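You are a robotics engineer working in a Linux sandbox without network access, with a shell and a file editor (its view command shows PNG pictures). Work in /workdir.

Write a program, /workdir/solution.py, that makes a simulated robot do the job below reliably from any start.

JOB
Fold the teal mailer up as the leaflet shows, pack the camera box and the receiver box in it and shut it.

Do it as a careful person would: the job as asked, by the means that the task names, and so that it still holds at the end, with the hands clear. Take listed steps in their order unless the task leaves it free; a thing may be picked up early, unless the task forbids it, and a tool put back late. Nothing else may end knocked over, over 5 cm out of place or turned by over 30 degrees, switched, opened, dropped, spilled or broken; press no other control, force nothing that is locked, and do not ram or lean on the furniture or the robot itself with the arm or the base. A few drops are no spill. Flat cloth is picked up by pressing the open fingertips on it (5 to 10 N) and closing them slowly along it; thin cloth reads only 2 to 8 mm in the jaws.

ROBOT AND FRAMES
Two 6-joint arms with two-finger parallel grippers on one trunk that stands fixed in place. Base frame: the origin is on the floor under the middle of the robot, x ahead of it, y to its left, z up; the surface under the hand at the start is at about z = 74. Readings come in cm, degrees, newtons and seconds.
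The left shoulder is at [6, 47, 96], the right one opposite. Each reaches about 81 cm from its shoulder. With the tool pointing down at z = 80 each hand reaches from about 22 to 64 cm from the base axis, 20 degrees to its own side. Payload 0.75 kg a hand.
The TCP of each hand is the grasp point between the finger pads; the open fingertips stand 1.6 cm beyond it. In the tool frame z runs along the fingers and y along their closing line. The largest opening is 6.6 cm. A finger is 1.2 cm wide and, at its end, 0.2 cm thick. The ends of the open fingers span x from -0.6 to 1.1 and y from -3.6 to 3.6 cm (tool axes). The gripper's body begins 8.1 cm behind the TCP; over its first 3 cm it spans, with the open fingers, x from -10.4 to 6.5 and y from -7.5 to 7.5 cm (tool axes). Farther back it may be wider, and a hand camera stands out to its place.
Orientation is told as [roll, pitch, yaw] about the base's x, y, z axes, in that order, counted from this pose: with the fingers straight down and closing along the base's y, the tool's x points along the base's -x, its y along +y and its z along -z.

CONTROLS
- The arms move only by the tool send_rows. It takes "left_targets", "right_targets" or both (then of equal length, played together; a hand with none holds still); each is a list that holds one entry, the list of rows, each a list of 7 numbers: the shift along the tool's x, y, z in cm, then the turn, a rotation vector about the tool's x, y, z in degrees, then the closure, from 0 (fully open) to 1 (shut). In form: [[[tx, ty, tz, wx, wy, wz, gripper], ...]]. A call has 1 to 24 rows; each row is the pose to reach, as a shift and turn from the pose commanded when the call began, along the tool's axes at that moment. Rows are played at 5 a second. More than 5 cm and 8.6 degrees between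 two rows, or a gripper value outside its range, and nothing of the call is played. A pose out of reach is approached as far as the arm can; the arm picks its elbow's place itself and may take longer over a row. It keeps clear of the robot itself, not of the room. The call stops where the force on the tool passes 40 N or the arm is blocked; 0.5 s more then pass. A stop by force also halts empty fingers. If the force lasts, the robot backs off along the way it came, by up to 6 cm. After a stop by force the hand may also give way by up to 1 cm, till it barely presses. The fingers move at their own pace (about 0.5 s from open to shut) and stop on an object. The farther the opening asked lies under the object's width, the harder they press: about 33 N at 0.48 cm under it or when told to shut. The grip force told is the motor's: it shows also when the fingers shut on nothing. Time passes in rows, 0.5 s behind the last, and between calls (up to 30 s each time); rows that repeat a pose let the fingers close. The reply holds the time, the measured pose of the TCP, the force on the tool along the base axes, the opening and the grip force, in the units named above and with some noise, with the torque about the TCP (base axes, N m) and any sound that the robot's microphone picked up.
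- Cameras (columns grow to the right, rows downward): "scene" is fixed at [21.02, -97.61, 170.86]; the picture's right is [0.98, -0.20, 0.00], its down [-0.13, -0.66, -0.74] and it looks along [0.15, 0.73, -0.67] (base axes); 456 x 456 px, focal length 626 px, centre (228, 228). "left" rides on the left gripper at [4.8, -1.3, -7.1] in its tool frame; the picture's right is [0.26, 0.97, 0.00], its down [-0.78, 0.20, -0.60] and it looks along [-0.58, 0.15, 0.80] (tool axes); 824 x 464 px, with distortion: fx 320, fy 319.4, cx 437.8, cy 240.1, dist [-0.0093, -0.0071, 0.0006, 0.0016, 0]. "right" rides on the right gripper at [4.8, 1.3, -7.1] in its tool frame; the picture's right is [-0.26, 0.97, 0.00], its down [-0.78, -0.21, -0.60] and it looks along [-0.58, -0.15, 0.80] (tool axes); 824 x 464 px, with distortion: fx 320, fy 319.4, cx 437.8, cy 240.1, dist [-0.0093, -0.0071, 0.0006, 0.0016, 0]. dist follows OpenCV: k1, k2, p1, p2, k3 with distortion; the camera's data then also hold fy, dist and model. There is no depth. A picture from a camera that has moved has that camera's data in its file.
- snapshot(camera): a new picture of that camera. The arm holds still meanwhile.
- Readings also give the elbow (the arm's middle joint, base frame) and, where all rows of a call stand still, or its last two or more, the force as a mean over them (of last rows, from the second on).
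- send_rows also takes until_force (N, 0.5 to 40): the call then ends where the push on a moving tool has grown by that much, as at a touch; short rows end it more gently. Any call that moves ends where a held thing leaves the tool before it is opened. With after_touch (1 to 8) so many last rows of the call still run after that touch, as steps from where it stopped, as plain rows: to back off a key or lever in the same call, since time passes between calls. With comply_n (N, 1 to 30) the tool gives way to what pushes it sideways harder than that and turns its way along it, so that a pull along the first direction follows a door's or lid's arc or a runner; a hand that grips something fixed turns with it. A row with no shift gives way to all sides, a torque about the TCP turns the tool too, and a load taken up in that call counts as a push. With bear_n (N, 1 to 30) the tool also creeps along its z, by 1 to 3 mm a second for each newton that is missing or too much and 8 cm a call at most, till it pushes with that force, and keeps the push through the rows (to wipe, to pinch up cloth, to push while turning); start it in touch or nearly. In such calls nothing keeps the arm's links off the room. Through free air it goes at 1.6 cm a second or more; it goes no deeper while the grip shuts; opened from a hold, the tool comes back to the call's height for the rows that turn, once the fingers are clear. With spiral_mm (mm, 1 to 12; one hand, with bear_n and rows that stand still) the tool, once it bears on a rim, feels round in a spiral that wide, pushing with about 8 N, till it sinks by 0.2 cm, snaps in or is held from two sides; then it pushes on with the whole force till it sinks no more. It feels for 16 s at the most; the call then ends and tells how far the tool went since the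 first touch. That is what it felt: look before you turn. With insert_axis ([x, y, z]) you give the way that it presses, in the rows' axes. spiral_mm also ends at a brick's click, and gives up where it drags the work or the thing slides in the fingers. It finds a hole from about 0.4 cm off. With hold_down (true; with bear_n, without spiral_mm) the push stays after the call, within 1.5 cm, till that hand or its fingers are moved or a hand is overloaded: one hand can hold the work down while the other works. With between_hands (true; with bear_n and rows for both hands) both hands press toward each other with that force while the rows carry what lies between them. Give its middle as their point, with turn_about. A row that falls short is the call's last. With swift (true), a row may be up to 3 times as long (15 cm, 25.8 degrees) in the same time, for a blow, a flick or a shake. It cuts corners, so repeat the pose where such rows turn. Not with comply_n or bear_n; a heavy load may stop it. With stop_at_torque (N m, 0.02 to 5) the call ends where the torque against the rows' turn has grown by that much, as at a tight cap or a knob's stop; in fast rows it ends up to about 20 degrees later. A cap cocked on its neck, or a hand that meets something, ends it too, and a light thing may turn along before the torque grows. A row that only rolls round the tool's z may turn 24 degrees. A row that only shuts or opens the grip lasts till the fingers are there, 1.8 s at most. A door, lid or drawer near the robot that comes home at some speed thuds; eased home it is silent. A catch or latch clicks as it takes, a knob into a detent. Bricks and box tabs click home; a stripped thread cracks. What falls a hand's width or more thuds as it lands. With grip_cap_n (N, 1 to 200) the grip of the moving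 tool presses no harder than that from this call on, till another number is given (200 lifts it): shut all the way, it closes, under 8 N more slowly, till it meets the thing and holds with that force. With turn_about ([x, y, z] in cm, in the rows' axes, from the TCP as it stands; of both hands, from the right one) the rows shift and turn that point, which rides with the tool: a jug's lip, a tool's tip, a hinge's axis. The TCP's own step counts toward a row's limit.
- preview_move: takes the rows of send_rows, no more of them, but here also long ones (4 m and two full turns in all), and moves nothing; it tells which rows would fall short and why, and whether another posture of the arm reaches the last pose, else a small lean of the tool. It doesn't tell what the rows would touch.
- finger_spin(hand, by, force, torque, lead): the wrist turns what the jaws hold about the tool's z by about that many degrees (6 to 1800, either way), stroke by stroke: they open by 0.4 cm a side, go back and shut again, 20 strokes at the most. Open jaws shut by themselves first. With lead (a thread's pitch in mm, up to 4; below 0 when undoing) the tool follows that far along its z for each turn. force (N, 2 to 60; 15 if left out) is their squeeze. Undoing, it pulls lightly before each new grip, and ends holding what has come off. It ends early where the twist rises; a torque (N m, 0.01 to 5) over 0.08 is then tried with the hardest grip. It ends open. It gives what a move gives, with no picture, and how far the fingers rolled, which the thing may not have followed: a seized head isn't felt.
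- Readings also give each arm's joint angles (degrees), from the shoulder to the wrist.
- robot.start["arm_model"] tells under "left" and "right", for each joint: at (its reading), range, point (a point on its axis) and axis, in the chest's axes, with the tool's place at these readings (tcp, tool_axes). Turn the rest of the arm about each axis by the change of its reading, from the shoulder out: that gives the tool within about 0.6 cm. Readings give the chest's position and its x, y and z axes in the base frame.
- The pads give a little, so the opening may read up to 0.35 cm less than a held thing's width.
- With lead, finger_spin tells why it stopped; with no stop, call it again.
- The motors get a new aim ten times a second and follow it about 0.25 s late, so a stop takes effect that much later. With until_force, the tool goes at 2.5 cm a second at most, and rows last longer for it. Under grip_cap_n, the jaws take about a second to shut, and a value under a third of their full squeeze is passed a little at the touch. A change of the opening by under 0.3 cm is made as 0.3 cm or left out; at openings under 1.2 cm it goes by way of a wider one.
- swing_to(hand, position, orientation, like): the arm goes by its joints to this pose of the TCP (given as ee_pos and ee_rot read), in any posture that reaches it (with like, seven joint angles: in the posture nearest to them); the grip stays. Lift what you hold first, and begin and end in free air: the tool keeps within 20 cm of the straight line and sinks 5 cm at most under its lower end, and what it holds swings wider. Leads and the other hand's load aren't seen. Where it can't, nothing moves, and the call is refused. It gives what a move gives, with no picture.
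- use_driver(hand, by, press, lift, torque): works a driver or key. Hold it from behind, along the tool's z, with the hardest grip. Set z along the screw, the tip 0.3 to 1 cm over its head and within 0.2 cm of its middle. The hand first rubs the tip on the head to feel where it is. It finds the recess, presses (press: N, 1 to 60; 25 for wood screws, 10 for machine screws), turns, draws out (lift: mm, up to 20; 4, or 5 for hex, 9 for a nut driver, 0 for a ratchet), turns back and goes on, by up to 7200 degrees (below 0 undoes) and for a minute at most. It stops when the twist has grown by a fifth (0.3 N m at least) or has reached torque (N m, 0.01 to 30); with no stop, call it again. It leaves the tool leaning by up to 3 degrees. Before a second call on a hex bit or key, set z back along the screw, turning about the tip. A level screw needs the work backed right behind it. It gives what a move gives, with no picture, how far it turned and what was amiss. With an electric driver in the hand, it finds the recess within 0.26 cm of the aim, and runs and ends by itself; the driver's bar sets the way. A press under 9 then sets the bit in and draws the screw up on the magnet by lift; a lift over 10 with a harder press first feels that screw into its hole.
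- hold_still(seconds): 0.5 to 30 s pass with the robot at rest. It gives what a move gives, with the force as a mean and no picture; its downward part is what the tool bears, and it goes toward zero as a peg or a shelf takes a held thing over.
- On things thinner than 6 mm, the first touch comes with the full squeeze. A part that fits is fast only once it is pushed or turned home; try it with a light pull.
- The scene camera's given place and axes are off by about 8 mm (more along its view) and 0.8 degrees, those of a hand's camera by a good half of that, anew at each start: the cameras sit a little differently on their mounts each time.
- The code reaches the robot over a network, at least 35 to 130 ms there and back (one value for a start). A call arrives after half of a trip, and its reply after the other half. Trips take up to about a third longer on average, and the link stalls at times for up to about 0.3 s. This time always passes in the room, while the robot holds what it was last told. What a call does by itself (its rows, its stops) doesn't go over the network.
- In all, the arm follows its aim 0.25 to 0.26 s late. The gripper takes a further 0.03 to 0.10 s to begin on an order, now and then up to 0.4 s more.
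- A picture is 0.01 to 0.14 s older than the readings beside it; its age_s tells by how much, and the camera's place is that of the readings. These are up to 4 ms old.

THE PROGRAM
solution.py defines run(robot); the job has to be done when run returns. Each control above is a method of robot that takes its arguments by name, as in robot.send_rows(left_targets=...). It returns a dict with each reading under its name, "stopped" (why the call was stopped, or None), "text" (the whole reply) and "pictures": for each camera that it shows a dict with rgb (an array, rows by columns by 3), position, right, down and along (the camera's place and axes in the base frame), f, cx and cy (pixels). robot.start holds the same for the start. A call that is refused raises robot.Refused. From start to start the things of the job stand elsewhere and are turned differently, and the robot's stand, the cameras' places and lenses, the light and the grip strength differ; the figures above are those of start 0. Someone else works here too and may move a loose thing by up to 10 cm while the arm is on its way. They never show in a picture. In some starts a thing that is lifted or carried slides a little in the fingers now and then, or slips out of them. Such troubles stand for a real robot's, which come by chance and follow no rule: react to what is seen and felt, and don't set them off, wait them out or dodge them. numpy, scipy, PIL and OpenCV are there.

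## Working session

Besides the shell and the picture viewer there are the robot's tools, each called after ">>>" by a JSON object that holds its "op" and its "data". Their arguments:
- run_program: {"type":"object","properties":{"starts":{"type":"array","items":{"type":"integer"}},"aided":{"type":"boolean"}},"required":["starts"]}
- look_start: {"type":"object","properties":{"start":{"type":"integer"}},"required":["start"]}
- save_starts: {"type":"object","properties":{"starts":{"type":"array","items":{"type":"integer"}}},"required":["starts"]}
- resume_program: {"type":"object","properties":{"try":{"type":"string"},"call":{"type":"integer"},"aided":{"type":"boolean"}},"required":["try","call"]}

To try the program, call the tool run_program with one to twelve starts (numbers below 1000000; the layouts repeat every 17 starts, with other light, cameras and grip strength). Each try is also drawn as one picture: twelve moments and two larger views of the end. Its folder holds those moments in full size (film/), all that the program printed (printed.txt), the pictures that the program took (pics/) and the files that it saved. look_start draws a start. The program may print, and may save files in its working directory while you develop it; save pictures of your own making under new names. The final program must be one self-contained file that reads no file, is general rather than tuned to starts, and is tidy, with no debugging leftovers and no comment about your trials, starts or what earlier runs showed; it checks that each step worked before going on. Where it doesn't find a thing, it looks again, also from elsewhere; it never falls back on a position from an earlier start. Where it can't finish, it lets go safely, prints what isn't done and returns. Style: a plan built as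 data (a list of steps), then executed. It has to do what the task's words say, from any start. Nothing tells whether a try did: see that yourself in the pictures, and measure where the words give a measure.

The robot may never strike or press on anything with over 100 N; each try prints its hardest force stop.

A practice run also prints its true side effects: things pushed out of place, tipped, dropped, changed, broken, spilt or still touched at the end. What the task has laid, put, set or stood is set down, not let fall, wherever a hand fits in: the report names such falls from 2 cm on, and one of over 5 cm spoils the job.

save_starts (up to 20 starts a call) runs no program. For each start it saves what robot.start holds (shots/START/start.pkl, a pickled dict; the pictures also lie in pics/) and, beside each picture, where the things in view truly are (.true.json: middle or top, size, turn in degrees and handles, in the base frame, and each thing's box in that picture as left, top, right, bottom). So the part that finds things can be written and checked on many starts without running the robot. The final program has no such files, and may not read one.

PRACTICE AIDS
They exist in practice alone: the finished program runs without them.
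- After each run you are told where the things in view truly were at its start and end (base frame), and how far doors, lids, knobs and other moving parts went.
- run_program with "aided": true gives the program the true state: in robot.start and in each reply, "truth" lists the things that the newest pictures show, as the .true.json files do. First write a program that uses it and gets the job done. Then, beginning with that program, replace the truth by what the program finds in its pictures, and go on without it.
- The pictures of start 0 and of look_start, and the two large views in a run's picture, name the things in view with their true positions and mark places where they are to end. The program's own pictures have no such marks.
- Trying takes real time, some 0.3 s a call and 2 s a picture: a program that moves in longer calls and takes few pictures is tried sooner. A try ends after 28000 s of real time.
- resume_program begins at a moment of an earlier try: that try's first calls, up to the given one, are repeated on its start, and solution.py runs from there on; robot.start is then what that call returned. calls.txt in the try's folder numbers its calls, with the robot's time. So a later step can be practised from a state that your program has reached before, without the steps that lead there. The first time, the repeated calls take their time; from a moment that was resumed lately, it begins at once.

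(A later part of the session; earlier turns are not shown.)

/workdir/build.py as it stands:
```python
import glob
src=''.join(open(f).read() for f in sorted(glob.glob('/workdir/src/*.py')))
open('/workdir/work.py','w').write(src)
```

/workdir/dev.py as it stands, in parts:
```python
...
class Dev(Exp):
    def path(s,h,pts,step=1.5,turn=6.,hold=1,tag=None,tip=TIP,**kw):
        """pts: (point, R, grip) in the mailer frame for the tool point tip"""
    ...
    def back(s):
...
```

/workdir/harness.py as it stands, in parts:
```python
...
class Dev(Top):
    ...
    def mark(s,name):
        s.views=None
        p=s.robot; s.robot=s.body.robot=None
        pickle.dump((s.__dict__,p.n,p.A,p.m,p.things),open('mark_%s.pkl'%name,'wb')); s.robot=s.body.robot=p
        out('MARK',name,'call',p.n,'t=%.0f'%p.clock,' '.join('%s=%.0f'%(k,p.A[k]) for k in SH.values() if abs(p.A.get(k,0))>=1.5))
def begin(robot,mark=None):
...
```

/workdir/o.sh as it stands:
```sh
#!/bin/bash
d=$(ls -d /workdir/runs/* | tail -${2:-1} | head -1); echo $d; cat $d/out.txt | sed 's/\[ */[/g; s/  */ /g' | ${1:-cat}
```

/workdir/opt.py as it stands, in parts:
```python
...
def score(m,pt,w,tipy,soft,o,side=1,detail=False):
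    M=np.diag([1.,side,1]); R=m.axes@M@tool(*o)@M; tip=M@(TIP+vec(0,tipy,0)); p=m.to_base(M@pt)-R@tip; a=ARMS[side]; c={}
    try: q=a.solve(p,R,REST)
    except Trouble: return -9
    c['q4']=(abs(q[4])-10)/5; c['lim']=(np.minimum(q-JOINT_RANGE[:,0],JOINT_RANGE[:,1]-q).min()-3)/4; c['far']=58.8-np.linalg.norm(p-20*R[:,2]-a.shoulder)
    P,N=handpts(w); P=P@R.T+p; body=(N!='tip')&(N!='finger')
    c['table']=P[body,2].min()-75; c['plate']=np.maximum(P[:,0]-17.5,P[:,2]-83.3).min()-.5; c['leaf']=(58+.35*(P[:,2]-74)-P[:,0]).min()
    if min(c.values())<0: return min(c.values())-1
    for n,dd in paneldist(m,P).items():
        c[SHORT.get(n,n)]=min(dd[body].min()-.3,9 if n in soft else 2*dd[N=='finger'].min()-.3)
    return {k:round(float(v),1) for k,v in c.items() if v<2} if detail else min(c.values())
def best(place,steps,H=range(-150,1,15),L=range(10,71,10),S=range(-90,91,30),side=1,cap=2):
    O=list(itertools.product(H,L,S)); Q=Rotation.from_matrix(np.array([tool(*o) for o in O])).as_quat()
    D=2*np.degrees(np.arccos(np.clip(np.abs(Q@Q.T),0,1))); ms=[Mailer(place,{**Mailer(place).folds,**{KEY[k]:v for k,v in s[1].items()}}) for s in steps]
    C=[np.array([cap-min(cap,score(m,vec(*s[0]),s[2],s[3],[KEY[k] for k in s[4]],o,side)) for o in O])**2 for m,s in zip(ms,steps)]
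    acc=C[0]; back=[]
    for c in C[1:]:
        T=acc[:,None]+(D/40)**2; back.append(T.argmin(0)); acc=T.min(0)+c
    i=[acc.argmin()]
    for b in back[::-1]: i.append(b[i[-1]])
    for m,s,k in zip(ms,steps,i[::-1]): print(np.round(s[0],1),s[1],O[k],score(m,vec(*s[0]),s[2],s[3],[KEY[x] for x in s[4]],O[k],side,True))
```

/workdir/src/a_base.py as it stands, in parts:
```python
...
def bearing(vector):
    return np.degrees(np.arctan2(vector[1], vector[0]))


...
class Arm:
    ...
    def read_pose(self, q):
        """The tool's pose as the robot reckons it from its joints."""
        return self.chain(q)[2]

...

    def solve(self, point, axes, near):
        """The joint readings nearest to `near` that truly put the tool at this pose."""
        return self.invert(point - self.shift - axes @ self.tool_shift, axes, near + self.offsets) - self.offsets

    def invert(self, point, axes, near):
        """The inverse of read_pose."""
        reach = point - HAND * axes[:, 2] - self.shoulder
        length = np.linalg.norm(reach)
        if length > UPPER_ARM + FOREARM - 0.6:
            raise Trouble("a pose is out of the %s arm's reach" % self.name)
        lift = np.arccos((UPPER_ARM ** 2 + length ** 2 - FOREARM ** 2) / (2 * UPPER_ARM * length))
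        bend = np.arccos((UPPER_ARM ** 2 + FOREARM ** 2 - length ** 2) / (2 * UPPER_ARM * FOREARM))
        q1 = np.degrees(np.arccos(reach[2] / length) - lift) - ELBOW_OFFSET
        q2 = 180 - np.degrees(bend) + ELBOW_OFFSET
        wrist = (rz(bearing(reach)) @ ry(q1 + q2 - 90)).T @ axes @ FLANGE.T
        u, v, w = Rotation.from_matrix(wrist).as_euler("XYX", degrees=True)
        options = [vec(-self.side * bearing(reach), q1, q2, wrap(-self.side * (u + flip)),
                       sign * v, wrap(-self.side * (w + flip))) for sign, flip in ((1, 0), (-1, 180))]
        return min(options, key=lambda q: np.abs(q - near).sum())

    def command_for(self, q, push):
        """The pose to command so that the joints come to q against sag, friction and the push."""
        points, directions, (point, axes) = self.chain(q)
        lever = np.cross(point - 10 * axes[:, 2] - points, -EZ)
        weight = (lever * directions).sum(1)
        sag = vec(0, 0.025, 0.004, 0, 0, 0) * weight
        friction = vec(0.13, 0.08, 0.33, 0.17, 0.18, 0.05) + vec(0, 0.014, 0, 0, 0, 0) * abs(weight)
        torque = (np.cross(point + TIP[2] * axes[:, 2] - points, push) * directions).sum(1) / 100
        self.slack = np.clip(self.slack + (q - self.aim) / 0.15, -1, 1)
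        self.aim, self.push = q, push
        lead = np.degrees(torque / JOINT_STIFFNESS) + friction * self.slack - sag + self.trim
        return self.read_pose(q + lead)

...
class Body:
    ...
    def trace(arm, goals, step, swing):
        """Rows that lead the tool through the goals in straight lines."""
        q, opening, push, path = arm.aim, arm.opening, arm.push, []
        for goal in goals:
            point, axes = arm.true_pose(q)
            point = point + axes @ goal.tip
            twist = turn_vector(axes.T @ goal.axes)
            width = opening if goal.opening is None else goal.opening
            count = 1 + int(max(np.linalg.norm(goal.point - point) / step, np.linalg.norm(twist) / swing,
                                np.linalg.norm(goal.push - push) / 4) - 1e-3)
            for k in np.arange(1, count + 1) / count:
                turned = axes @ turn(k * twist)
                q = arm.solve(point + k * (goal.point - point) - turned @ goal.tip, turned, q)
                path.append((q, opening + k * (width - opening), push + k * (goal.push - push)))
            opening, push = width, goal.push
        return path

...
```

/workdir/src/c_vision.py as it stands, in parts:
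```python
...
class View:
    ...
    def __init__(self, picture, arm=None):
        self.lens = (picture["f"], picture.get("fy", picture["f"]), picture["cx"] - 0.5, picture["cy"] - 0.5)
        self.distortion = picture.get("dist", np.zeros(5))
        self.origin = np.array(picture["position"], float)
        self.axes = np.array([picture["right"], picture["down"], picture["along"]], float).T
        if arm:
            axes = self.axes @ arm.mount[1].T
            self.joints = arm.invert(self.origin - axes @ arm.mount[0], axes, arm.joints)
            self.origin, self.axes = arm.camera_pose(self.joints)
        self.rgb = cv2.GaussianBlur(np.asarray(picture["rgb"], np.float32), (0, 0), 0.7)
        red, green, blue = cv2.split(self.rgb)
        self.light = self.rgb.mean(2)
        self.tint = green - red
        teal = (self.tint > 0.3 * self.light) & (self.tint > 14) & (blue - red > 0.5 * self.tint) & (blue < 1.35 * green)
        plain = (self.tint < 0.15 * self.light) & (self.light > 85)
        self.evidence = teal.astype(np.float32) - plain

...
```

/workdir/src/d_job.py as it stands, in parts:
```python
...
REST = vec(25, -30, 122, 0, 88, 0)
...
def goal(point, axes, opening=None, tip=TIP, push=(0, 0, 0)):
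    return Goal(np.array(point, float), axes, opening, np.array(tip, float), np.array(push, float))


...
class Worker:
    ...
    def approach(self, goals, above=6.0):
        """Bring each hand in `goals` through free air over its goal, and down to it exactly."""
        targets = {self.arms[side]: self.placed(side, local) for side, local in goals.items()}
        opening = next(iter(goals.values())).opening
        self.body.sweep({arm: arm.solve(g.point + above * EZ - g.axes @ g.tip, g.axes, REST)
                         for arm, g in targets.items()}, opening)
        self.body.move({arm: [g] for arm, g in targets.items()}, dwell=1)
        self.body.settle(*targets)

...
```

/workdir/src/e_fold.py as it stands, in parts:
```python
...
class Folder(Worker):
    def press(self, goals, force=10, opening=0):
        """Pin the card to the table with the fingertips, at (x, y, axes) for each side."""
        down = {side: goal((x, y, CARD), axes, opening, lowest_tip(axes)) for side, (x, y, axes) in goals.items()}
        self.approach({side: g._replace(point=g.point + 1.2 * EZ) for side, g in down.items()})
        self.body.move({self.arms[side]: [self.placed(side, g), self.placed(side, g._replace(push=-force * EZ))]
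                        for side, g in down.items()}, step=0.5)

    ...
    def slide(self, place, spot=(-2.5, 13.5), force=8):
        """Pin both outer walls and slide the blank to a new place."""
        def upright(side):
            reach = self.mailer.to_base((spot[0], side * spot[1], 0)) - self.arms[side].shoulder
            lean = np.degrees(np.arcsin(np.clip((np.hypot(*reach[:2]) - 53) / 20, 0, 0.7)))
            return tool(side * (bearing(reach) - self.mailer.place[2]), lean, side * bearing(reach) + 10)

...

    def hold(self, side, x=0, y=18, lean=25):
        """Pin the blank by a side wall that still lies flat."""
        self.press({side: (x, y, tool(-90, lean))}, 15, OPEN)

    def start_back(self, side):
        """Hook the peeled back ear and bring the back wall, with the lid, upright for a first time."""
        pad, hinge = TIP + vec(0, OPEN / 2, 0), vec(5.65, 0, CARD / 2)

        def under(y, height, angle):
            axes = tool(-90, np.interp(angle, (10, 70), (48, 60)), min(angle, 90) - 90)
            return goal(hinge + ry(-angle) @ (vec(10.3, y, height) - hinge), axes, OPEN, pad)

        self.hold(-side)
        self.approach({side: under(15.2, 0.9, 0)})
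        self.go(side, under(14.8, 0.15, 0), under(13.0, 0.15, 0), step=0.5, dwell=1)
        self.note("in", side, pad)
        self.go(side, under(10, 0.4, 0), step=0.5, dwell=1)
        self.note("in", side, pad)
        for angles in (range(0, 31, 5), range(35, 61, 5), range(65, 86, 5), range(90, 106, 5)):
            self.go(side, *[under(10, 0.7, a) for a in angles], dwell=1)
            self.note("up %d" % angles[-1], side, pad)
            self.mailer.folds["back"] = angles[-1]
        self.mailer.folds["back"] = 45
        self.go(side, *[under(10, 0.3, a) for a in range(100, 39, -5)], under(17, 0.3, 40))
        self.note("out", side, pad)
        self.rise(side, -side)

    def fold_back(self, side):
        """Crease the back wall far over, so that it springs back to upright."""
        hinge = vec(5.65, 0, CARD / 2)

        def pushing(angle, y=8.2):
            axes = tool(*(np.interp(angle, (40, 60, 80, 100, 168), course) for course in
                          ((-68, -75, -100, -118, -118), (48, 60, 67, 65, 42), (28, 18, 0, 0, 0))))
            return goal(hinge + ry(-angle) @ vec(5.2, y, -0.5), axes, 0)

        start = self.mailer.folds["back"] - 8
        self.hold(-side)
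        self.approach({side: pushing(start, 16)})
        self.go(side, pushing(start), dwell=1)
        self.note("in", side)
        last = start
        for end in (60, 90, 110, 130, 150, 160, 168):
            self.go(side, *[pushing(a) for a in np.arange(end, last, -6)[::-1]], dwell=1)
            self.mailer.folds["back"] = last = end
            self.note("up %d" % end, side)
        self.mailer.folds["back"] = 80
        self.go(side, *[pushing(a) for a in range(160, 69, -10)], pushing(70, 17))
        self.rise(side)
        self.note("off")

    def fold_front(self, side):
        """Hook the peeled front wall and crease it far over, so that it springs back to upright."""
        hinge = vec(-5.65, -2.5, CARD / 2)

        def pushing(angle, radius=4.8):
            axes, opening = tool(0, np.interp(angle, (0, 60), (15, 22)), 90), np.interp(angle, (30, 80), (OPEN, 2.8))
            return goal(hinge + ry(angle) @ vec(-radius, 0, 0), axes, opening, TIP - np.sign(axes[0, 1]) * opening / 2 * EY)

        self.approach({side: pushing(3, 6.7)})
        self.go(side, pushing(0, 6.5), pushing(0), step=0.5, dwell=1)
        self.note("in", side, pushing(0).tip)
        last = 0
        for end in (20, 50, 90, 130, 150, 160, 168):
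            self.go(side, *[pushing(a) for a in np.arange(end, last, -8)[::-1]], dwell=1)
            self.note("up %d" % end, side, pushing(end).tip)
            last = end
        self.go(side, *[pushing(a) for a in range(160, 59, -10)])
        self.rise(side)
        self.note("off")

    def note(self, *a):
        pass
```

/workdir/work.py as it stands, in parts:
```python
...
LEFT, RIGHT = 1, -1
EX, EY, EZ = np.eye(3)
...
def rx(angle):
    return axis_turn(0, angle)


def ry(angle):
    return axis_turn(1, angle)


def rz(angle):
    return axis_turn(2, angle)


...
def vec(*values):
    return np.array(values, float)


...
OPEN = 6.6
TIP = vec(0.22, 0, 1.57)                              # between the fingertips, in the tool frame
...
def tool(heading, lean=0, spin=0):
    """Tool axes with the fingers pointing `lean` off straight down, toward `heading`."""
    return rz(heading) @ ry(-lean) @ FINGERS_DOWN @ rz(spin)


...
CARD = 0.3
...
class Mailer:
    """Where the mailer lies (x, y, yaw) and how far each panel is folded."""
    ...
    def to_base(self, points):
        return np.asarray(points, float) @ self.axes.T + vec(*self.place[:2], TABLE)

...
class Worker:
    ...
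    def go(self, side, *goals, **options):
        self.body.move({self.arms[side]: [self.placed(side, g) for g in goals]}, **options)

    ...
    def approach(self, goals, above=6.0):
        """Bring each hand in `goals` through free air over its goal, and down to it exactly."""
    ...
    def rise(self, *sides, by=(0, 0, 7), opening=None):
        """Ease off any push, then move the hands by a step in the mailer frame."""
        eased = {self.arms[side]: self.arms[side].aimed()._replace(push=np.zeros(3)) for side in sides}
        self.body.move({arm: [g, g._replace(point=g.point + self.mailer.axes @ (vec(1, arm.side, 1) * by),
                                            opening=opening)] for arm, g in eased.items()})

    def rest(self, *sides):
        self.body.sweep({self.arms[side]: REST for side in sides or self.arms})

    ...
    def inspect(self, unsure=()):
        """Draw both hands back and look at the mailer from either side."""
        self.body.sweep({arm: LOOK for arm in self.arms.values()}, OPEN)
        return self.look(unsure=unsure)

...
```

```bash
cd /workdir; ./o.sh
```

```text
/workdir/runs/038_start6
58 look [30.8 -0.2 -3.2] d [-0.5 -0.1 -0.2] n 339 0.2s
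61 level -2.7 l tip[8.2 8.6 0.3] e[-0.1 0. 0.1] F[-1 -1 33] w6.02/1 M=(31.3,-0.2,74.2,-3.0,0)
62 squeezed l tip[8.2 14.2 0.2] e[-0.1 0.2 0. ] F[-4 6 25] w5.28/11 LBe=1 M=(31.3,0.0,74.2,-3.0,0)
63 rolled 11.3 l tip[8.2 8.7 0.3] e[-0.1 0.1 0. ] F[-4 5 25] w5.25/10 LBe=14 M=(31.4,0.0,74.2,-3.0,0)
64 rolled 22.7 l tip[8.2 8.8 0.3] e[-0.1 0.2 0. ] F[-5 8 27] w5.04/8 LBe=25
65 rolled 34.0 l tip[8.2 8.8 0.3] e[-0.1 0.2 -0. ] F[-2 7 26] w5.00/7 LBe=36
67 peeled LBe=12 M=(31.4,-0.2,74.2,-3.0,0)
71 look [30.9 -0.2 -3.4] d [-0.5 -0. -0.4] n 343 LBe=11/12 0.2s
MARK ear call 71 t=0 LBe=12
81 in l tip[10.4 12.7 0.4] e[0. -0.3 0.2] F[-5 4 3] w6.61/0 Rt=-1 Ri=1 LBe=13 M=(31.4,-0.1,74.2,-3.0,0)
82 in l tip[10.5 9.9 0.5] e[0.2 -0.1 0.1] F[-5 4 3] w6.61/0 Rt=0 LBe=25 M=(31.4,-0.2,74.5,-3.0,2)
83 up 30 l tip[9.7 9.8 2.9] e[0.3 -0.2 -0.1] F[5 -3 -6] w6.61/0 Rt=3 Ro=2 Ri=3 LBe=20 M=(31.4,-0.3,76.2,-3.0,8)
84 up 60 l tip[7.9 9.9 4.6] e[0.4 -0.1 0.1] F[4 -2 -7] w6.61/0 Rt=4 Ro=3 Ri=4 Lo=-2 Lt=0 LBe=25 M=(31.4,-0.4,77.0,-3.0,12)
85 up 85 l tip[6.1 10. 4.9] e[0.6 -0.1 0.1] F[6 -1 -6] w6.61/0 Lo=-6 Lt=-3 Li=-2 LBe=37 M=(31.4,-0.3,76.6,-3.0,10)
86 up 105 l tip[5.1 10.4 4.7] e[1.2 0.2 0.2] F[8 -1 -5] w6.61/0 Rt=3 Ri=3 RBe=1 RFe=1 Lt=-2 LBe=39 M=(31.0,-0.2,76.4,-2.0,9)
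87 out l tip[9.3 16.9 3.2] e[0.2 -0.1 -0. ] F[5 -3 -7] w6.61/0 Rt=-1 Ro=0 Ri=1 Lo=0 Lt=0 Li=0 LBe=20 M=(31.1,0.0,74.2,-2.0,0)
92 look [30.5 -0.2 -2.3] d [-0.6 -0.2 -0.3] n 342 B=0/0 LBe=16/20 0.3s
MARK B1 call 92 t=0 LBe=20
99 slid l tip[-2.5 13.5 0.4] e[0. 0. 0.1] F[-9 4 15] w0.00/22 Rt=0 LBe=19 M=(37.7,0.2,74.1,-1.0,0)
99 slid r tip[-2.9 13.3 0.2] e[-0.4 -0.2 -0.1] F[-11 5 16] w0.00/22 
104 look [37.2 0.1 -1.1] d [-0.5 -0.1 -0.1] n 410 B=-0/-0 LBe=19/19 0.2s
MARK far call 104 t=0 LBe=19
 NOTE 111 stopped in row 4 (left hand) : the force on the tool passed its limit at 40 N (the readings are from after the stop); the commanded
 STOP 111 stopped in row 4 (left hand): the force on the tool passed its limit at 40 N (the readings are from after the stop); the commanded pose is now the measured one
EXC Trouble('a move was cut short: stopped in row 4 (left hand): the force on the tool passed its limit at 40 N (the readings are from after the stop); the commanded pose is now the measured one') [('run', 12), ('fold_back', 826), ('approach', 669), ('move', 262), ('play', 238)]
```

```bash
cd /workdir
cat > t6.py <<'E'
from opt import *
print('holder B2')
for y in (3,7): best((37.5,0,0),[((-4.3,y,.3),dict(B=115),0,0,['floor'])],H=range(-90,31,15),L=range(10,36,6),S=range(-180,180,30),side=-1,cap=3)
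print('holder B1')
for y in (3,7): best((30,0,0),[((-4.3,y,.3),dict(B=100),0,0,['floor'])],H=range(-120,31,15),L=range(10,36,6),S=range(-180,180,30),side=-1,cap=3)
h=vec(5.65,0,.15)
st=[(h+ry(-a)@vec(5.2,8.3,-.5),dict(B=max(a,32),LBe=50 if a<140 else 10),0,0,['B']) for a in (25,40,55,70,85,100,120,145,168)]
best((37.5,0,0),st,H=range(-125,-54,10),L=range(39,71,7),S=range(-30,61,15)); print()
E
time python3 t6.py
```

```text
holder B2Traceback (most recent call last):
  File "/workdir/t6.py", line 3, in <module>
    for y in (3,7): best((37.5,0,0),[((-4.3,y,.3),dict(B=115),0,0,['floor'])],H=range(-90,31,15),L=range(10,36,6),S=range(-180,180,30),side=-1,cap=3)
                    ~~~~^^^^^^^^^^^^^^^^^^^^^^^^^^^^^^^^^^^^^^^^^^^^^^^^^^^^^^^^^^^^^^^^^^^^^^^^^^^^^^^^^^^^^^^^^^^^^^^^^^^^^^^^^^^^^^^^^^^^^^^^^^^^^
  File "/workdir/opt.py", line 19, in best
    C=[np.array([cap-min(cap,score(m,vec(*s[0]),s[2],s[3],[KEY[k] for k in s[4]],o,side)) for o in O])**2 for m,s in zip(ms,steps)]
                                                           ~~~^^^
KeyError: 'floor'

real	0m0.415s
user	0m0.504s
sys	0m0.075s
```

```bash
cd /workdir; sed -i 's/\[KEY\[k\] for k in s\[4\]\]/[KEY.get(k,k) for k in s[4]]/; s/\[KEY\[x\] for x in s\[4\]\]/[KEY.get(x,x) for x in s[4]]/' opt.py; python3 t6.py
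```

```text
holder B2
[-4.3  3.   0.3] {'B': 115} (0, 34, 60) {}
[-4.3  7.   0.3] {'B': 115} (0, 34, -60) {}
holder B1
[-4.3  3.   0.3] {'B': 100} (-90, 10, 90) {'plate': 1.0, 'Lid': 1.0, 'T': 1.8, 'Rw': 1.4}
[-4.3  7.   0.3] {'B': 100} (-90, 34, -120) {'q4': 1.8, 'table': 1.9, 'plate': 1.1, 'Lid': 1.8, 'Rw': 1.8}
[10.6  8.3  1.9] {'B': 32, 'LBe': 50} (-65, 46, 30) {'LBe': 1.8}
[10.   8.3  3.1] {'B': 40, 'LBe': 50} (-65, 53, 30) {'LBe': 1.6}
[9.  8.3 4.1] {'B': 55, 'LBe': 50} (-65, 60, 30) {'table': 1.8, 'LBe': 1.4, 'Lw': 1.9}
[7.9 8.3 4.9] {'B': 70, 'LBe': 50} (-65, 67, 30) {'table': 1.2, 'LBe': 1.4, 'Lw': 1.4, 'Li': 1.6}
[6.6 8.3 5.3] {'B': 85, 'LBe': 50} (-115, 67, 30) {'table': 1.6, 'Lw': 1.2}
[5.2 8.3 5.4] {'B': 100, 'LBe': 50} (-115, 67, 30) {'table': 1.7, 'Lw': 1.7}
[3.5 8.3 4.9] {'B': 120, 'LBe': 50} (-115, 60, 30) {'Lw': 1.9}
[1.7 8.3 3.5] {'B': 145, 'LBe': 10} (-115, 53, 30) {}
[0.7 8.3 1.7] {'B': 168, 'LBe': 10} (-115, 46, 30) {}
```

```bash
cd /workdir; python3 - <<'E'
s=open('src/e_fold.py').read()
a=s.index('    def hold('); b=s.index('    def start_back(')
s=s[:a]+'''    def hold(self, side, x, y, axes):
        self.press({side: (x, y, axes)})

'''+s[b:]
s=s.replace('''        self.hold(-side)
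        self.approach({side: under(15.2''','''        self.hold(-side, -3.5, 3, tool(-90, 10, 90))
        self.approach({side: under(15.2''').replace("range(65, 86, 5), range(90, 106, 5)):","range(65, 81, 5), range(85, 96, 5)):").replace('''        self.mailer.folds["back"] = 45
        self.go(side, *[under(10, 0.3, a) for a in range(100, 39, -5)], under(17, 0.3, 40))''','''        self.mailer.folds["back"] = 35
        self.go(side, *[under(10, 0.3, a) for a in range(90, 29, -5)], under(17, 0.3, 30))''')
s=s.replace("(40, 60, 80, 100, 168), course","(30, 60, 75, 95, 168), course").replace("((-68, -75, -100, -118, -118), (48, 60, 67, 65, 42), (28, 18, 0, 0, 0))","((-70, -72, -88, -115, -115), (46, 61, 67, 66, 44), (28, 28, 20, 20, 20))")
s=s.replace('''        self.hold(-side)
        self.approach({side: pushing(start''','''        self.hold(-side, -4.3, 3, tool(0, 32, 60))
        self.approach({side: pushing(start''').replace('''            self.note("up %d" % end, side)
''','''            self.note("up %d" % end, side)
            if end == 110:
                self.rise(-side, by=(-3, 2, 4))
                self.rise(-side, by=(0, 22, 4))
''')
s=s.replace('''        self.approach({side: pushing(3, 6.7)})''','''        self.hold(-side, 0, 15, tool(-90, 25))
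        self.approach({side: pushing(3, 6.7)})''').replace("hinge = vec(-5.65, -2.5, CARD / 2)","hinge = vec(-5.65, -6, CARD / 2)")
open('src/e_fold.py','w').write(s)
E
python3 build.py
cat > solution.py <<'E'
import sys; sys.path.insert(0,'/workdir')
from harness import *
@guarded
def run(robot):
    j=begin(robot,'038_start6:ear')
    j.start_back(LEFT)
    j.inspect({'back':range(20,55,5),('back ear',1):range(0,60,10)}); j.mark('B1')
    assert j.mailer.folds['back']>24
    j.slide((37.5,0,0)); j.inspect(); j.mark('far')
    j.fold_back(LEFT)
    j.inspect({'back':range(50,110,5),('back ear',1):range(0,60,10)}); j.mark('B2')
E
python3 sim.py
```

```text
['start_back:803', 'run:6'] {'l finger-LBe': 0.3} [ 34  43  97  75  41 -32]
['start_back:806', 'run:6'] {'l finger-LBe': 0.3} [  34   35  114   95   47 -113]
['start_back:806', 'run:6'] {'l finger-LBe': 0.2} [  34   35  119  100   50 -141]
['start_back:806', 'run:6'] {'l finger-LBe': 0.4} [  35   35  122  103   50 -154]
['start_back:810', 'run:6'] {'l finger-LBe': -0.0} [ 25  35 112  80  47 -77]
['fold_back:825', 'run:10'] {'l q4': 0.6} [  25   29  108 -103  -32   39]
['fold_back:826', 'run:10'] {'l finger-LBe': -0.1} [ 35  43  97 -93 -26  35]
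['fold_back:830', 'run:10'] {'l finger-LBe': -0.1} [ 32  42 106 -64 -41   4]
['fold_back:830', 'run:10'] {'l finger-LBe': -0.1, 'l rail-Lw': 0.0} [  25   52   84 -105  -69   28]
['fold_back:830', 'run:10'] {'l finger-Lw': -0.1} [  27   51   82 -113  -71   31]
['fold_back:834', 'run:10'] {'r plate': 1.3} [ 73  36  96 -43  45  45]
['fold_back:835', 'run:10'] {'r plate': 1.3} [ 57   3 142 -61  29  52]
['fold_back:830', 'run:10'] {'l finger-Lw': 0.1} [  30   47   87 -116  -65   32]
['fold_back:830', 'run:10'] {'l finger-Lw': -0.1} [  32   45   90 -120  -59   34]
['fold_back:837', 'run:10'] {'l rail-Lid': 0.0, 'l finger-LBe': -0.1, 'l rail-Lw': -0.1, 'l finger-Lw': -0.1} [ 17  41 110 -84 -58   8]
['inspect:700', 'run:11'] {'l leaflet': 57.4, 'l q4': 2.5} [ 48 -10 105   0  68   0] [ 48 -10 105   0  68   0]
calls 38 rows 348
```

```bash
cd /workdir; python3 - <<'E'
s=open('src/a_base.py').read()
s=s.replace('''    def solve(self, point, axes, near):
        """The joint readings nearest to `near` that truly put the tool at this pose."""
        return self.invert(point - self.shift - axes @ self.tool_shift, axes, near + self.offsets) - self.offsets

    def invert(self, point, axes, near):
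        """The inverse of read_pose."""''','''    def solve(self, point, axes):
        """The joint readings that truly put the tool at this pose."""
        return self.invert(point - self.shift - axes @ self.tool_shift, axes) - self.offsets

    def invert(self, point, axes):
        """The inverse of read_pose, for the posture with the elbow up and the wrist bent down."""''')
a=s.index('        options = [vec(-self.side * bearing(reach)'); b=s.index('    def command_for')
s=s[:a]+'''        return vec(-self.side * bearing(reach), q1, q2, -self.side * u, v, -self.side * w)

'''+s[b:]
s=s.replace("turned @ goal.tip, turned, q)","turned @ goal.tip, turned)")
open('src/a_base.py','w').write(s)
for f,a,b in (('src/c_vision.py',"axes, arm.joints)","axes)"),('src/d_job.py',"g.axes, REST)","g.axes)"),('opt.py',"a.solve(p,R,REST)","a.solve(p,R)")):
    s=open(f).read(); assert a in s; open(f,'w').write(s.replace(a,b))
E
python3 build.py; python3 sim.py | grep -v "^\[[^{]*{'l finger-L[Bew]*': -\?0\.[0-9]}"
```

```text
['fold_back:828', 'run:10'] {'l finger-LBe': -0.1, 'l lim5': -1.2} [  32   42  106  116   40 -176]
['fold_back:828', 'run:10'] {'l lim5': 1.7, 'l finger-LBe': -0.1, 'l rail-Lw': 0.0} [  25   52   84   75   68 -152]
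['fold_back:832', 'run:10'] {'r plate': 1.3} [ 73  36  96 -43  45  45]
['fold_back:833', 'run:10'] {'r plate': 1.3} [ 57   3 142 -61  29  52]
['fold_back:835', 'run:10'] {'l rail-Lid': 0.0, 'l finger-LBe': -0.1, 'l rail-Lw': -0.1, 'l finger-Lw': -0.1, 'l lim5': 3.1} [  17   41  110   96   57 -172]
['fold_back:836', 'run:10'] {'l lim5': 3.1} [  17   30  112   90   56 -161]
calls 38 rows 344
```

>>> {"op": "resume_program", "data": {"try": "038_start6", "call": 71, "aided": true}}

```text
start 6: the program ran to its end; ended at 152 s after 21 calls; force stops 0; side effects: none; picture: runs/039_start6/film.png
truly, at the start (base frame, cm): teal mailer middle [33.6, 1.6, 74.1], turned -104.0 degrees; camera box middle [30.4, 32.8, 75.0], turned 107.0 degrees; teal mailer inside top [34.0, 1.5, 74.3], turned -104.0 degrees; receiver box middle [32.2, -37.0, 74.9], turned 0.0 degrees; teal mailer right wall top middle [29.7, -13.9, 74.1], turned to 0.0 degrees (shut 90.0, open 0.0); teal mailer right outer wall middle [30.5, -10.5, 74.1], turned to -0.0 degrees (shut 90.0, open 0.0); teal mailer right inner wall middle [28.8, -17.2, 74.1], turned to 0.0 degrees (shut 90.0, open 0.0); teal mailer right back ear middle [39.2, -11.7, 74.1], turned to 0.0 degrees (shut 90.0, open 0.0); teal mailer right front ear middle [22.4, -7.4, 74.1], turned to -0.0 degrees (shut 90.0, open 0.0); teal mailer left outer wall middle [36.7, 13.7, 74.1], turned to -0.0 degrees (shut 90.0, open 0.0); teal mailer left front ear middle [28.0, 14.9, 74.1], turned to -0.0 degrees (shut 90.0, open 0.0); teal mailer left wall top middle [37.5, 17.1, 74.1], turned to 0.0 degrees (shut 90.0, open 0.0); teal mailer right lid wing middle [48.0, -12.9, 74.1], turned to 0.0 degrees (shut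 90.0, open 0.0); teal mailer back wall middle [42.1, -0.6, 74.1], turned to -0.0 degrees (shut 90.0, open 0.0); teal mailer left inner wall middle [38.4, 20.4, 74.1], turned to 0.0 degrees (shut 90.0, open 0.0); teal mailer front wall middle [25.1, 3.8, 74.1], turned to 0.0 degrees (shut 90.0, open 0.0)
truly, at the end (base frame, cm): teal mailer middle [31.4, -0.1, 74.1], turned -93.0 degrees; camera box middle [30.4, 32.8, 75.0], turned 107.0 degrees; teal mailer inside top [31.8, -0.1, 74.3], turned -93.0 degrees; receiver box middle [32.2, -37.0, 74.9], turned 0.0 degrees; teal mailer right inner wall middle [30.3, -19.5, 74.2], turned to -0.0 degrees (shut 90.0, open 0.0); teal mailer left inner wall middle [32.5, 19.3, 74.2], turned to -0.0 degrees (shut 90.0, open 0.0); teal mailer right wall top middle [30.5, -16.1, 74.2], turned to 0.5 degrees (shut 90.0, open 0.0); teal mailer left wall top middle [32.4, 15.8, 74.2], turned to 0.5 degrees (shut 90.0, open 0.0); teal mailer left outer wall middle [32.2, 12.4, 74.2], turned to 0.0 degrees (shut 90.0, open 0.0); teal mailer right outer wall middle [30.7, -12.6, 74.2], turned to 0.1 degrees (shut 90.0, open 0.0); teal mailer left front ear middle [23.4, 11.9, 74.2], turned to 0.1 degrees (shut 90.0, open 0.0); teal mailer left back ear middle [40.7, 10.5, 75.5], turned to 31.7 degrees (shut 90.0, open 0.0); teal mailer right back ear middle [39.4, -12.1, 74.2], turned to 0.1 degrees (shut 90.0, open 0.0); teal mailer right front ear middle [22.1, -11.1, 74.2], turned to 0.1 degrees (shut 90.0, open 0.0); teal mailer right lid wing middle [48.3, -11.6, 74.2], turned to 0.0 degrees (shut 90.0, open 0.0); teal mailer front wall middle [22.7, 0.4, 74.2], turned to 0.1 degrees (shut 90.0, open 0.0)
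truly, parts that move: teal mailer right wall top turns from 90 (shut) to 0 (open) degrees: 0 at the start, 0 to 0.5 on the way, 0.5 at the end; teal mailer right outer wall turns from 90 (shut) to 0 (open) degrees: -0 at the start, -0 to 0.1 on the way, 0.1 at the end; teal mailer right inner wall turns from 90 (shut) to 0 (open) degrees: 0 at the start, 0 to 0 on the way, -0 at the end; teal mailer right back ear turns from 90 (shut) to 0 (open) degrees: 0 at the start, 0 to 0.1 on the way, 0.1 at the end; teal mailer right front ear turns from 90 (shut) to 0 (open) degrees: -0 at the start, -0 to 0.1 on the way, 0.1 at the end; teal mailer left outer wall turns from 90 (shut) to 0 (open) degrees: -0 at the start, -0 to -0 on the way, 0 at the end; teal mailer left front ear turns from 90 (shut) to 0 (open) degrees: -0 at the start, -0 to 0.1 on the way, 0.1 at the end; teal mailer left wall top turns from 90 (shut) to 0 (open) degrees: 0 at the start, 0 to 0.6 on the way, 0.5 at the end
```

```bash
cd /workdir; ./o.sh
```

```text
/workdir/runs/039_start6
80 in l tip[11. 13.9 0.3] e[0.7 0.9 0.1] F[-4 6 8] w6.58/0 M=(31.4,-0.1,74.1,-3.0,0)
81 in l tip[10.3 10.2 0.3] e[-0. 0.2 -0.1] F[-4 5 3] w6.61/0 LBe=30
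82 up 30 l tip[9.3 10.5 2.3] e[-0. 0.4 -0.6] F[7 -2 -8] w6.61/0 B=6 LBe=54
83 up 60 l tip[7.5 10.3 4.1] e[0. 0.3 -0.3] F[4 -2 -6] w6.61/0 B=0 LBe=76
84 up 80 l tip[6. 10.2 4.6] e[0. 0.2 -0.2] F[5 -2 -7] w6.61/0 LBe=78
85 up 95 l tip[4.7 10. 4.6] e[-0. 0.1 -0.1] F[4 -3 -6] w6.61/0 LBe=41
87 out l tip[9.5 17. 2.3] e[-0.1 0. -0.3] F[6 -3 -6] w6.61/0 Lt=0 LBe=32
92 look [30.9 -0.2 -3.4] d [-0.5 -0.1 -0.4] n 325 B=-0/0 LBe=15/32 0.3s
MARK B1 call 92 t=0 LBe=32
EXC AssertionError() [('run', 8)]
```

```bash
cd /workdir
sed -i 's/R=m.axes@M@tool(\*o)@M/R=m.axes@M@(o if np.ndim(o)==2 else tool(*o))@M/' opt.py
cat > t6.py <<'E'
from opt import *
h=vec(5.65,0,.15); place=(30,0,0)
for flip in (-90,90):
  for g in (20,30,40,50):
    row=[]
    for th in (0,25,50,75,100,125,150,168):
        res=[]
        for e in range(-70,71,10):
            m=Mailer(place); m.folds['back']=th; m.folds['back ear',1]=e
            if th>150: m.folds['lid']=-20
            ax=ry(-th)@rx(e)@rz(-g)@tool(-90,90,flip); p=h+ry(-th)@(vec(3,9,0)+rx(e)@vec(0,2.2,0))
            res.append((score(m,p,0.3,0,[('back ear',1)],ax),e))
        ok=[e for s,e in res if s>1.2]
        row.append('%d:%s'%(th,'%d..%d'%(min(ok),max(ok))+('!' if len(ok)!=(max(ok)-min(ok))//10+1 else '') if ok else '(%.1f@%d)'%max(res)))
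    print(flip,g,*row)
E
python3 t6.py
```

```text
-90 20 0:50..70 25:40..70 50:30..50 75:(0.9@70) 100:(0.9@-60) 125:-70..-50 150:-70..-40! 168:-70..-50!
-90 30 0:60..70 25:40..70 50:30..70! 75:20..70! 100:-70..-20 125:-70..-20! 150:-70..-40! 168:(0.8@-50)
-90 40 0:60..60 25:40..70 50:20..70 75:-10..70! 100:-70..0 125:-70..-10! 150:-70..-40! 168:(0.0@-70)
-90 50 0:(-2.0@60) 25:50..70 50:50..70 75:-50..70! 100:-70..60! 125:-70..-50 150:-70..-70 168:(-3.2@-70)
90 20 0:50..70! 25:40..70! 50:40..50 75:(-2.0@60) 100:(-2.5@-70) 125:-70..-40 150:-70..-40 168:-70..-50!
90 30 0:70..70 25:40..70! 50:30..70! 75:(0.9@40) 100:(1.2@-70) 125:-70..-30 150:-70..-40 168:-50..-50
90 40 0:70..70 25:50..70! 50:50..70! 75:(1.1@10) 100:-70..-50 125:-70..-50 150:-70..-70 168:(0.7@-70)
90 50 0:(-1.7@60) 25:70..70 50:70..70 75:70..70 100:-70..-70 125:-70..-70 150:-70..-70 168:(-0.2@-50)
```

```bash
cd /workdir; python3 - <<'E'
s=open('src/e_fold.py').read()
a=s.index('    def start_back('); b=s.index('    def fold_front(')
s=s[:a]+'''    def fold_back(self, side):
        """Pinch the peeled back ear and crease the back wall far over by it, so that it springs
        back to upright."""
        hinge, pad = vec(5.65, 0, CARD / 2), TIP + OPEN / 2 * EY

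        def pinching(angle, opening=0.0, back=0.0):
            ear = rx(np.interp(angle, (0, 25, 50, 100, 150), (58, 50, 35, -15, -52)))
            axes = ry(-angle) @ ear @ rz(-35) @ tool(-90, 90, -90)
            point = hinge + ry(-angle) @ (vec(3, 9, 0) + ear @ vec(0, 2.2, 0))
            return goal(point - back * axes[:, 2], axes, opening, TIP + max(opening - 0.8, 0) / 2 * EY)

        def under(y, height):
            return goal((9, y, height), tool(-90, 48, -90), OPEN, pad)

        self.hold(-side, -2.5, 6, tool(-78, 25))
        self.approach({side: under(15.0, 0.9)})
        self.go(side, under(14.7, 0.3), under(13.0, 0.3), under(11.5, 0.4), step=0.5, dwell=1)
        self.note("in", side, pad)
        self.mailer.folds["back ear", side] = 58
        self.go(side, pinching(0, OPEN), step=0.7, dwell=1)
        self.note("open", side, pad)
        self.go(side, pinching(0, 0.8), pinching(0), step=0.4, dwell=2)
        self.note("shut", side)
        self.rise(-side)
        self.rest(-side)
        last = 0
        for end in (15, 30, 60, 90, 120, 145, 160, 168):
            self.mailer.folds["back"] = end
            self.go(side, *[pinching(a) for a in np.arange(end, last, -5)[::-1]], dwell=1)
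            self.note("up %d" % end, side)
            last = end
        self.mailer.folds["back"] = 85
        self.go(side, *[pinching(a) for a in range(165, 84, -5)], dwell=1)
        self.note("back", side)
        self.go(side, pinching(85)._replace(opening=2.5), pinching(85, back=7)._replace(opening=2.5))
        self.note("off", side)

'''+s[b:]
open('src/e_fold.py','w').write(s)
E
python3 build.py
cat > solution.py <<'E'
import sys; sys.path.insert(0,'/workdir')
from harness import *
@guarded
def run(robot):
    j=begin(robot,'038_start6:ear')
    j.fold_back(LEFT)
    j.inspect({'back':range(50,110,5),('back ear',1):range(-30,30,10),'lid':range(-30,20,10)}); j.mark('B2')
E
python3 sim.py
```

```text
['fold_back:803', 'run:6'] {'r q4': 11.6} [ 58  32 112  32  12 -43]
['fold_back:808', 'run:6'] {'l leaflet': 58.1} [35 63 51 39 87 10]
['fold_back:810', 'run:6'] {'l leaflet': 58.2} [32 62 56 38 85  6]
['fold_back:812', 'run:6'] {'r q4': 11.6} [ 58  21 112  19  22 -29]
['fold_back:817', 'run:6'] {'l leaflet': 57.8} [33 50 76 39 67 -8]
['fold_back:817', 'run:6'] {'l finger-LBe': 0.3} [ 34  41  92  46  50 -27]
['fold_back:817', 'run:6'] {'l finger-Lw': 0.5} [ 33  36 111  83  40 -95]
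['fold_back:817', 'run:6'] {'l lim5': -4.4} [  43   29  115   68   21 -179]
['fold_back:817', 'run:6'] {'l lim5': -4.6, 'l jump': 337.4, 'l q4': 8.7} [ 50  28 122 128   9 116]
['fold_back:817', 'run:6'] {'l jump': 24.7, 'l q4': 10.2, 'l lim3': -1.4, 'l plate': 1.0} [ 54  29 126 176  16  67]
['fold_back:821', 'run:6'] {'l q4': 8.7, 'l jump': 337.4, 'l cam-Lw': 1.0, 'l lim5': -4.6, 'l rail-Lid': 1.0, 'l rail-Lw': -0.1, 'l finger-Lw': 0.1} [  30   39  110   87   49 -136]
calls 21 rows 209
```

```bash
cd /workdir; cat >> opt.py <<'E'
def dp(place,steps,side=1,cap=2):
    """steps: list of lists of (label,folds,point,axes,opening,tipy,soft)"""
    M=np.diag([1.,side,1]); Qs=[];Cs=[]
    for cands in steps:
        q=[];c=[]
        for lab,f,p,ax,w,ty,soft in cands:
            m=Mailer(place); m.folds.update({KEY[k]:v for k,v in f.items()}); soft=[KEY.get(k,k) for k in soft]
            c.append((cap-min(cap,score(m,p,w,ty,soft,ax,side)))**2); R=m.axes@M@ax@M
            try: q.append(ARMS[side].solve(m.to_base(M@p)-R@M@(TIP+vec(0,ty,0)),R))
            except Trouble: q.append(np.zeros(6))
        Qs.append(np.array(q)); Cs.append(np.array(c))
    acc=Cs[0]; back=[]
    for a,b,c in zip(Qs,Qs[1:],Cs[1:]):
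        T=acc[:,None]+((a[:,None]-b)**2).sum(2)/60**2; back.append(T.argmin(0)); acc=T.min(0)+c
    i=[acc.argmin()]
    for b in back[::-1]: i.append(b[i[-1]])
    print('cost %.1f'%acc.min())
    return [(cands[k],Q[k]) for cands,Q,k in zip(steps,Qs,i[::-1])]
def show(place,res,side=1):
    for (lab,f,p,ax,w,ty,soft),q in res:
        m=Mailer(place); m.folds.update({KEY[k]:v for k,v in f.items()})
        print(' ',lab,q.round().astype(int),score(m,p,w,ty,[KEY.get(k,k) for k in soft],ax,side,True))
E
cat > t6.py <<'E'
from opt import *
h=vec(5.65,0,.15); place=(30,0,0)
for g in (28,36,44):
    steps=[[((th,e),dict(B=th,LBe=e,Lid=-20*(th>150)),h+ry(-th)@(vec(3,9,0)+rx(e)@vec(0,2.2,0)),ry(-th)@rx(e)@rz(-g)@tool(-90,90,-90),.3,0,['LBe']) for e in range(-80,71,6)] for th in (0,25,50,70,90,105,120,135,150,168)]
    print(g); show(place,dp(place,steps))
E
python3 t6.py
```

```text
28
cost 6.4
  (0, 58) [32 50 77 43 70  2] {}
  (25, 40) [ 31  39 103  67  47 -44] {}
  (50, 28) [ 32  35 117  97  41 -96] {}
  (70, 22) [  35   34  125  121   43 -136] {'table': 1.5, 'Li': 1.9}
  (90, -8) [  28   41  114   95   57 -152] {'table': 0.7, 'Li': 1.1}
  (105, -32) [  28   42  102   71   60 -153] {'table': 1.9}
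  (120, -50) [  33   39   97   53   57 -153] {}
  (135, -68) [  41   36   94   31   52 -145] {}
  (150, -80) [  50   33   96   10   45 -131] {}
  (168, -80) [  59   29  108  -20   28 -102] {'plate': 1.8}
36
cost 6.7
  (0, 58) [31 57 67 43 81  4] {'table': 1.6}
  (25, 40) [ 31  42  95  57  56 -35] {}
  (50, 22) [ 30  38 109  79  47 -84] {'table': 2.0}
  (70, 10) [  31   36  115   91   46 -118] {}
  (90, -20) [  28   41  104   74   57 -138] {}
  (105, -38) [  31   40   99   60   56 -144] {}
  (120, -56) [  37   37   96   42   53 -145] {}
  (135, -74) [  46   35   94   19   49 -136] {}
  (150, -80) [  54   31  101   -1   38 -121] {}
  (168, -74) [ 61  28 115 -50  19 -67] {'q4': 1.9, 'plate': 0.8, 'Lid': 1.7, 'T': 0.6}
44
cost 12.9
  (0, 64) [32 65 51 40 95 14] {'lim': 0.5, 'far': 1.9, 'table': 0.6}
  (25, 46) [ 32  45  86  46  64 -20] {'Lw': 2.0}
  (50, 16) [ 29  41 100  65  56 -76] {'table': 1.9, 'Lw': 1.3}
  (70, -8) [  28   43   99   66   59 -108] {'Lw': 1.6}
  (90, -44) [  31   48   83   48   71 -128] {'Lw': 1.9}
  (105, -56) [  36   42   86   39   63 -135] {}
  (120, -68) [  42   37   90   26   55 -136] {}
  (135, -80) [  50   34   94    7   47 -127] {}
  (150, -80) [  57   30  104  -15   33 -105] {}
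  (168, -80) [ 66  30 113 -62  30 -56] {'plate': 0.2, 'Lid': 0.2, 'T': -0.3, 'Lw': 1.2}
```

```bash
cd /workdir; python3 - <<'E'
s=open('src/e_fold.py').read()
s=s.replace("(0, 25, 50, 100, 150), (58, 50, 35, -15, -52)","(0, 70, 105, 140), (58, 14, -35, -76)").replace("rz(-35)","rz(-32)")
s=s.replace("self.hold(-side, -2.5, 6, tool(-78, 25))","self.hold(-side, -2.5, 6, tool(-90, 10))")
open('src/e_fold.py','w').write(s)
E
python3 build.py; python3 sim.py
```

```text
['fold_back:808', 'run:6'] {'l leaflet': 57.6} [35 60 56 39 83  9]
['fold_back:810', 'run:6'] {'l leaflet': 57.7} [32 59 61 38 81  5]
['fold_back:817', 'run:6'] {'l leaflet': 57.4} [ 32  48  81  45  63 -16]
['fold_back:817', 'run:6'] {'l finger-LBe': 0.1} [ 32  42  95  57  50 -42]
['fold_back:817', 'run:6'] {'l mount-Lw': 1.1} [  31   38  110   87   45 -103]
['fold_back:817', 'run:6'] {'l table': 2.0} [  28   44  102   76   58 -140]
['fold_back:821', 'run:6'] {'l cam-Lw': -0.1, 'l finger-Lid': 0.2, 'l rail-Lid': -0.1, 'l rail-Lw': -0.1, 'l wrist-Lid': 0.1, 'l wrist-T': 0.7, 'l finger-Lw': -0.1, 'l wrist-Lw': 0.0, 'l mount-Lw': 0.8, 'l table': 2.1} [  28   43  105   81   56 -136]
['fold_back:823', 'run:6'] {'l table': 2.1} [  20   36  109   73   61 -134]
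calls 21 rows 207
```

>>> {"op": "resume_program", "data": {"try": "038_start6", "call": 71, "aided": true}}

```text
start 6: the program ran to its end; ended at 168 s after 28 calls; force stops 0; side effects: none; picture: runs/040_start6/film.png
truly, at the start (base frame, cm): teal mailer middle [33.6, 1.6, 74.1], turned -104.0 degrees; camera box middle [30.4, 32.8, 75.0], turned 107.0 degrees; teal mailer inside top [34.0, 1.5, 74.3], turned -104.0 degrees; receiver box middle [32.2, -37.0, 74.9], turned 0.0 degrees; teal mailer right wall top middle [29.7, -13.9, 74.1], turned to 0.0 degrees (shut 90.0, open 0.0); teal mailer right outer wall middle [30.5, -10.5, 74.1], turned to -0.0 degrees (shut 90.0, open 0.0); teal mailer right inner wall middle [28.8, -17.2, 74.1], turned to 0.0 degrees (shut 90.0, open 0.0); teal mailer right back ear middle [39.2, -11.7, 74.1], turned to 0.0 degrees (shut 90.0, open 0.0); teal mailer right front ear middle [22.4, -7.4, 74.1], turned to -0.0 degrees (shut 90.0, open 0.0); teal mailer left outer wall middle [36.7, 13.7, 74.1], turned to -0.0 degrees (shut 90.0, open 0.0); teal mailer left front ear middle [28.0, 14.9, 74.1], turned to -0.0 degrees (shut 90.0, open 0.0); teal mailer left wall top middle [37.5, 17.1, 74.1], turned to 0.0 degrees (shut 90.0, open 0.0); teal mailer right lid wing middle [48.0, -12.9, 74.1], turned to 0.0 degrees (shut 90.0, open 0.0); teal mailer back wall middle [42.1, -0.6, 74.1], turned to -0.0 degrees (shut 90.0, open 0.0); teal mailer left inner wall middle [38.4, 20.4, 74.1], turned to 0.0 degrees (shut 90.0, open 0.0); teal mailer front wall middle [25.1, 3.8, 74.1], turned to 0.0 degrees (shut 90.0, open 0.0)
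truly, at the end (base frame, cm): teal mailer middle [31.3, 0.3, 74.1], turned -92.0 degrees; camera box middle [30.4, 32.8, 75.0], turned 107.0 degrees; teal mailer inside top [31.7, 0.3, 74.3], turned -92.0 degrees; receiver box middle [32.2, -37.0, 74.9], turned 0.0 degrees; teal mailer right lid wing middle [39.2, -10.5, 85.7], turned to 0.3 degrees (shut 90.0, open 0.0); teal mailer left lid wing middle [39.9, 10.5, 85.7], turned to 1.4 degrees (shut 90.0, open 0.0); teal mailer tuck flap middle [41.3, 0.0, 93.8], turned to -0.0 degrees (shut 90.0, open 0.0); teal mailer lid middle [39.5, 0.0, 85.7], turned to 1.0 degrees (shut 90.0, open 0.0); teal mailer right back ear middle [37.4, -11.4, 77.1], turned to -3.5 degrees (shut 90.0, open 0.0); teal mailer right inner wall middle [30.6, -19.1, 74.2], turned to 0.0 degrees (shut 90.0, open 0.0); teal mailer left inner wall middle [32.0, 19.7, 74.4], turned to 1.0 degrees (shut 90.0, open 0.0); teal mailer left back ear middle [38.9, 11.4, 76.9], turned to -18.6 degrees (shut 90.0, open 0.0); teal mailer right wall top middle [30.8, -15.7, 74.2], turned to 0.1 degrees (shut 90.0, open 0.0); teal mailer left wall top middle [31.9, 16.3, 74.2], turned to 1.1 degrees (shut 90.0, open 0.0); teal mailer left outer wall middle [31.8, 12.8, 74.2], turned to 0.4 degrees (shut 90.0, open 0.0); teal mailer right outer wall middle [30.9, -12.2, 74.2], turned to 0.2 degrees (shut 90.0, open 0.0)
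truly, parts that move: teal mailer right wall top turns from 90 (shut) to 0 (open) degrees: 0 at the start, 0 to 0.5 on the way, 0.1 at the end; teal mailer right outer wall turns from 90 (shut) to 0 (open) degrees: -0 at the start, -0 to 0.3 on the way, 0.2 at the end; teal mailer right inner wall turns from 90 (shut) to 0 (open) degrees: 0 at the start, 0 to 0 on the way, 0 at the end; teal mailer right back ear turns from 90 (shut) to 0 (open) degrees: 0 at the start, -16.1 to 0.3 on the way, -3.5 at the end; teal mailer right front ear turns from 90 (shut) to 0 (open) degrees: -0 at the start, -0 to 0.3 on the way, 0.3 at the end; teal mailer left outer wall turns from 90 (shut) to 0 (open) degrees: -0 at the start, -0 to 4.4 on the way, 0.4 at the end; teal mailer left front ear turns from 90 (shut) to 0 (open) degrees: -0 at the start, -0 to 3 on the way, 1.3 at the end; teal mailer left wall top turns from 90 (shut) to 0 (open) degrees: 0 at the start, 0 to 2.5 on the way, 1.1 at the end
```

```bash
cd /workdir; ./o.sh
```

```text
/workdir/runs/040_start6
80 in l tip[8.9 11.7 0.4] e[-0.1 0.2 -0. ] F[-4 4 3] w6.61/0 LBe=20 M=(31.4,-0.1,74.1,-3.0,0)
81 open l tip[8.6 10.6 1.7] e[-0.1 0.1 -0.1] F[-9 6 2] w6.61/0 LBe=48
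82 shut l tip[8.5 10. 2. ] e[-0.2 -0.2 -0. ] F[-4 0 -1] w0.17/28 LBe=58 M=(31.4,-0.1,74.2,-3.0,0)
85 up 15 l tip[8. 10.4 2.5] e[-0.1 -0. -0.1] F[9 -3 -4] w0.17/28 Lt=0 B=13 LBe=48 M=(31.4,0.0,74.2,-3.0,0)
86 up 30 l tip[7.6 10.7 2.9] e[-0. -0. 0.] F[7 -3 -2] w0.21/28 B=26 F=1 LBe=39 M=(31.4,0.0,74.2,-3.0,1)
87 up 60 l tip[6.5 11. 3.2] e[-0. -0.1 0.1] F[4 -3 -3] w0.21/28 B=56 LBe=20 M=(31.3,0.1,74.2,-3.0,1)
88 up 90 l tip[6.2 10.9 3.3] e[0. -0.2 0.2] F[-6 1 5] w0.21/28 B=88 LBe=-13 M=(31.3,0.1,74.2,-4.0,0)
89 up 120 l tip[5.6 10.3 3.6] e[-0. 0. 0.] F[1 -1 -4] w0.17/28 B=119 LBe=-51 M=(31.4,0.2,74.2,-4.0,0)
90 up 145 l tip[4.5 9.5 4. ] e[0.1 -0.1 0.3] F[6 -5 -2] w0.17/28 RBe=-4 B=139 F=2 LBe=-74 M=(31.2,0.0,74.3,-4.0,1)
91 up 160 l tip[3.7 9.3 3.6] e[0.2 -0.2 0.4] F[5 -5 2] w0.17/27 RBe=-10 B=142 F=1 LBe=-73 M=(29.8,0.2,74.1,-8.0,0)
92 up 168 l tip[3.5 9.4 3.6] e[0.3 -0.2 0.7] F[4 -5 1] w0.21/28 RBe=-16 B=144 LBe=-72 Lid=2 M=(29.6,0.3,74.2,-8.0,0)
94 back l tip[6.4 11.2 3.3] e[0.2 0. 0.1] F[5 -2 -3] w0.17/28 RBe=-4 Lo=4 LFe=2 Lt=2 B=85 Li=1 F=0 LBe=-5 Lw=1 Lid=1 M=(31.5,0.1,75.6,-5.0,7)
95 off l tip[7.2 17. 6.6] e[-0.1 -0.1 -0.1] F[6 -3 -6] w2.48/0 Lo=0 LFe=1 Lt=1 B=77 LBe=-19 M=(31.3,0.3,74.1,-2.0,0)
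99 look [30.8 0.2 -2.2] d [-0.5 -0.1 -0.2] n 261 B=76/77 Lid=2/1 LBe=-20/-19 0.4s
MARK B2 call 99 t=0 LBe=-19 RBe=-4 B=77
```

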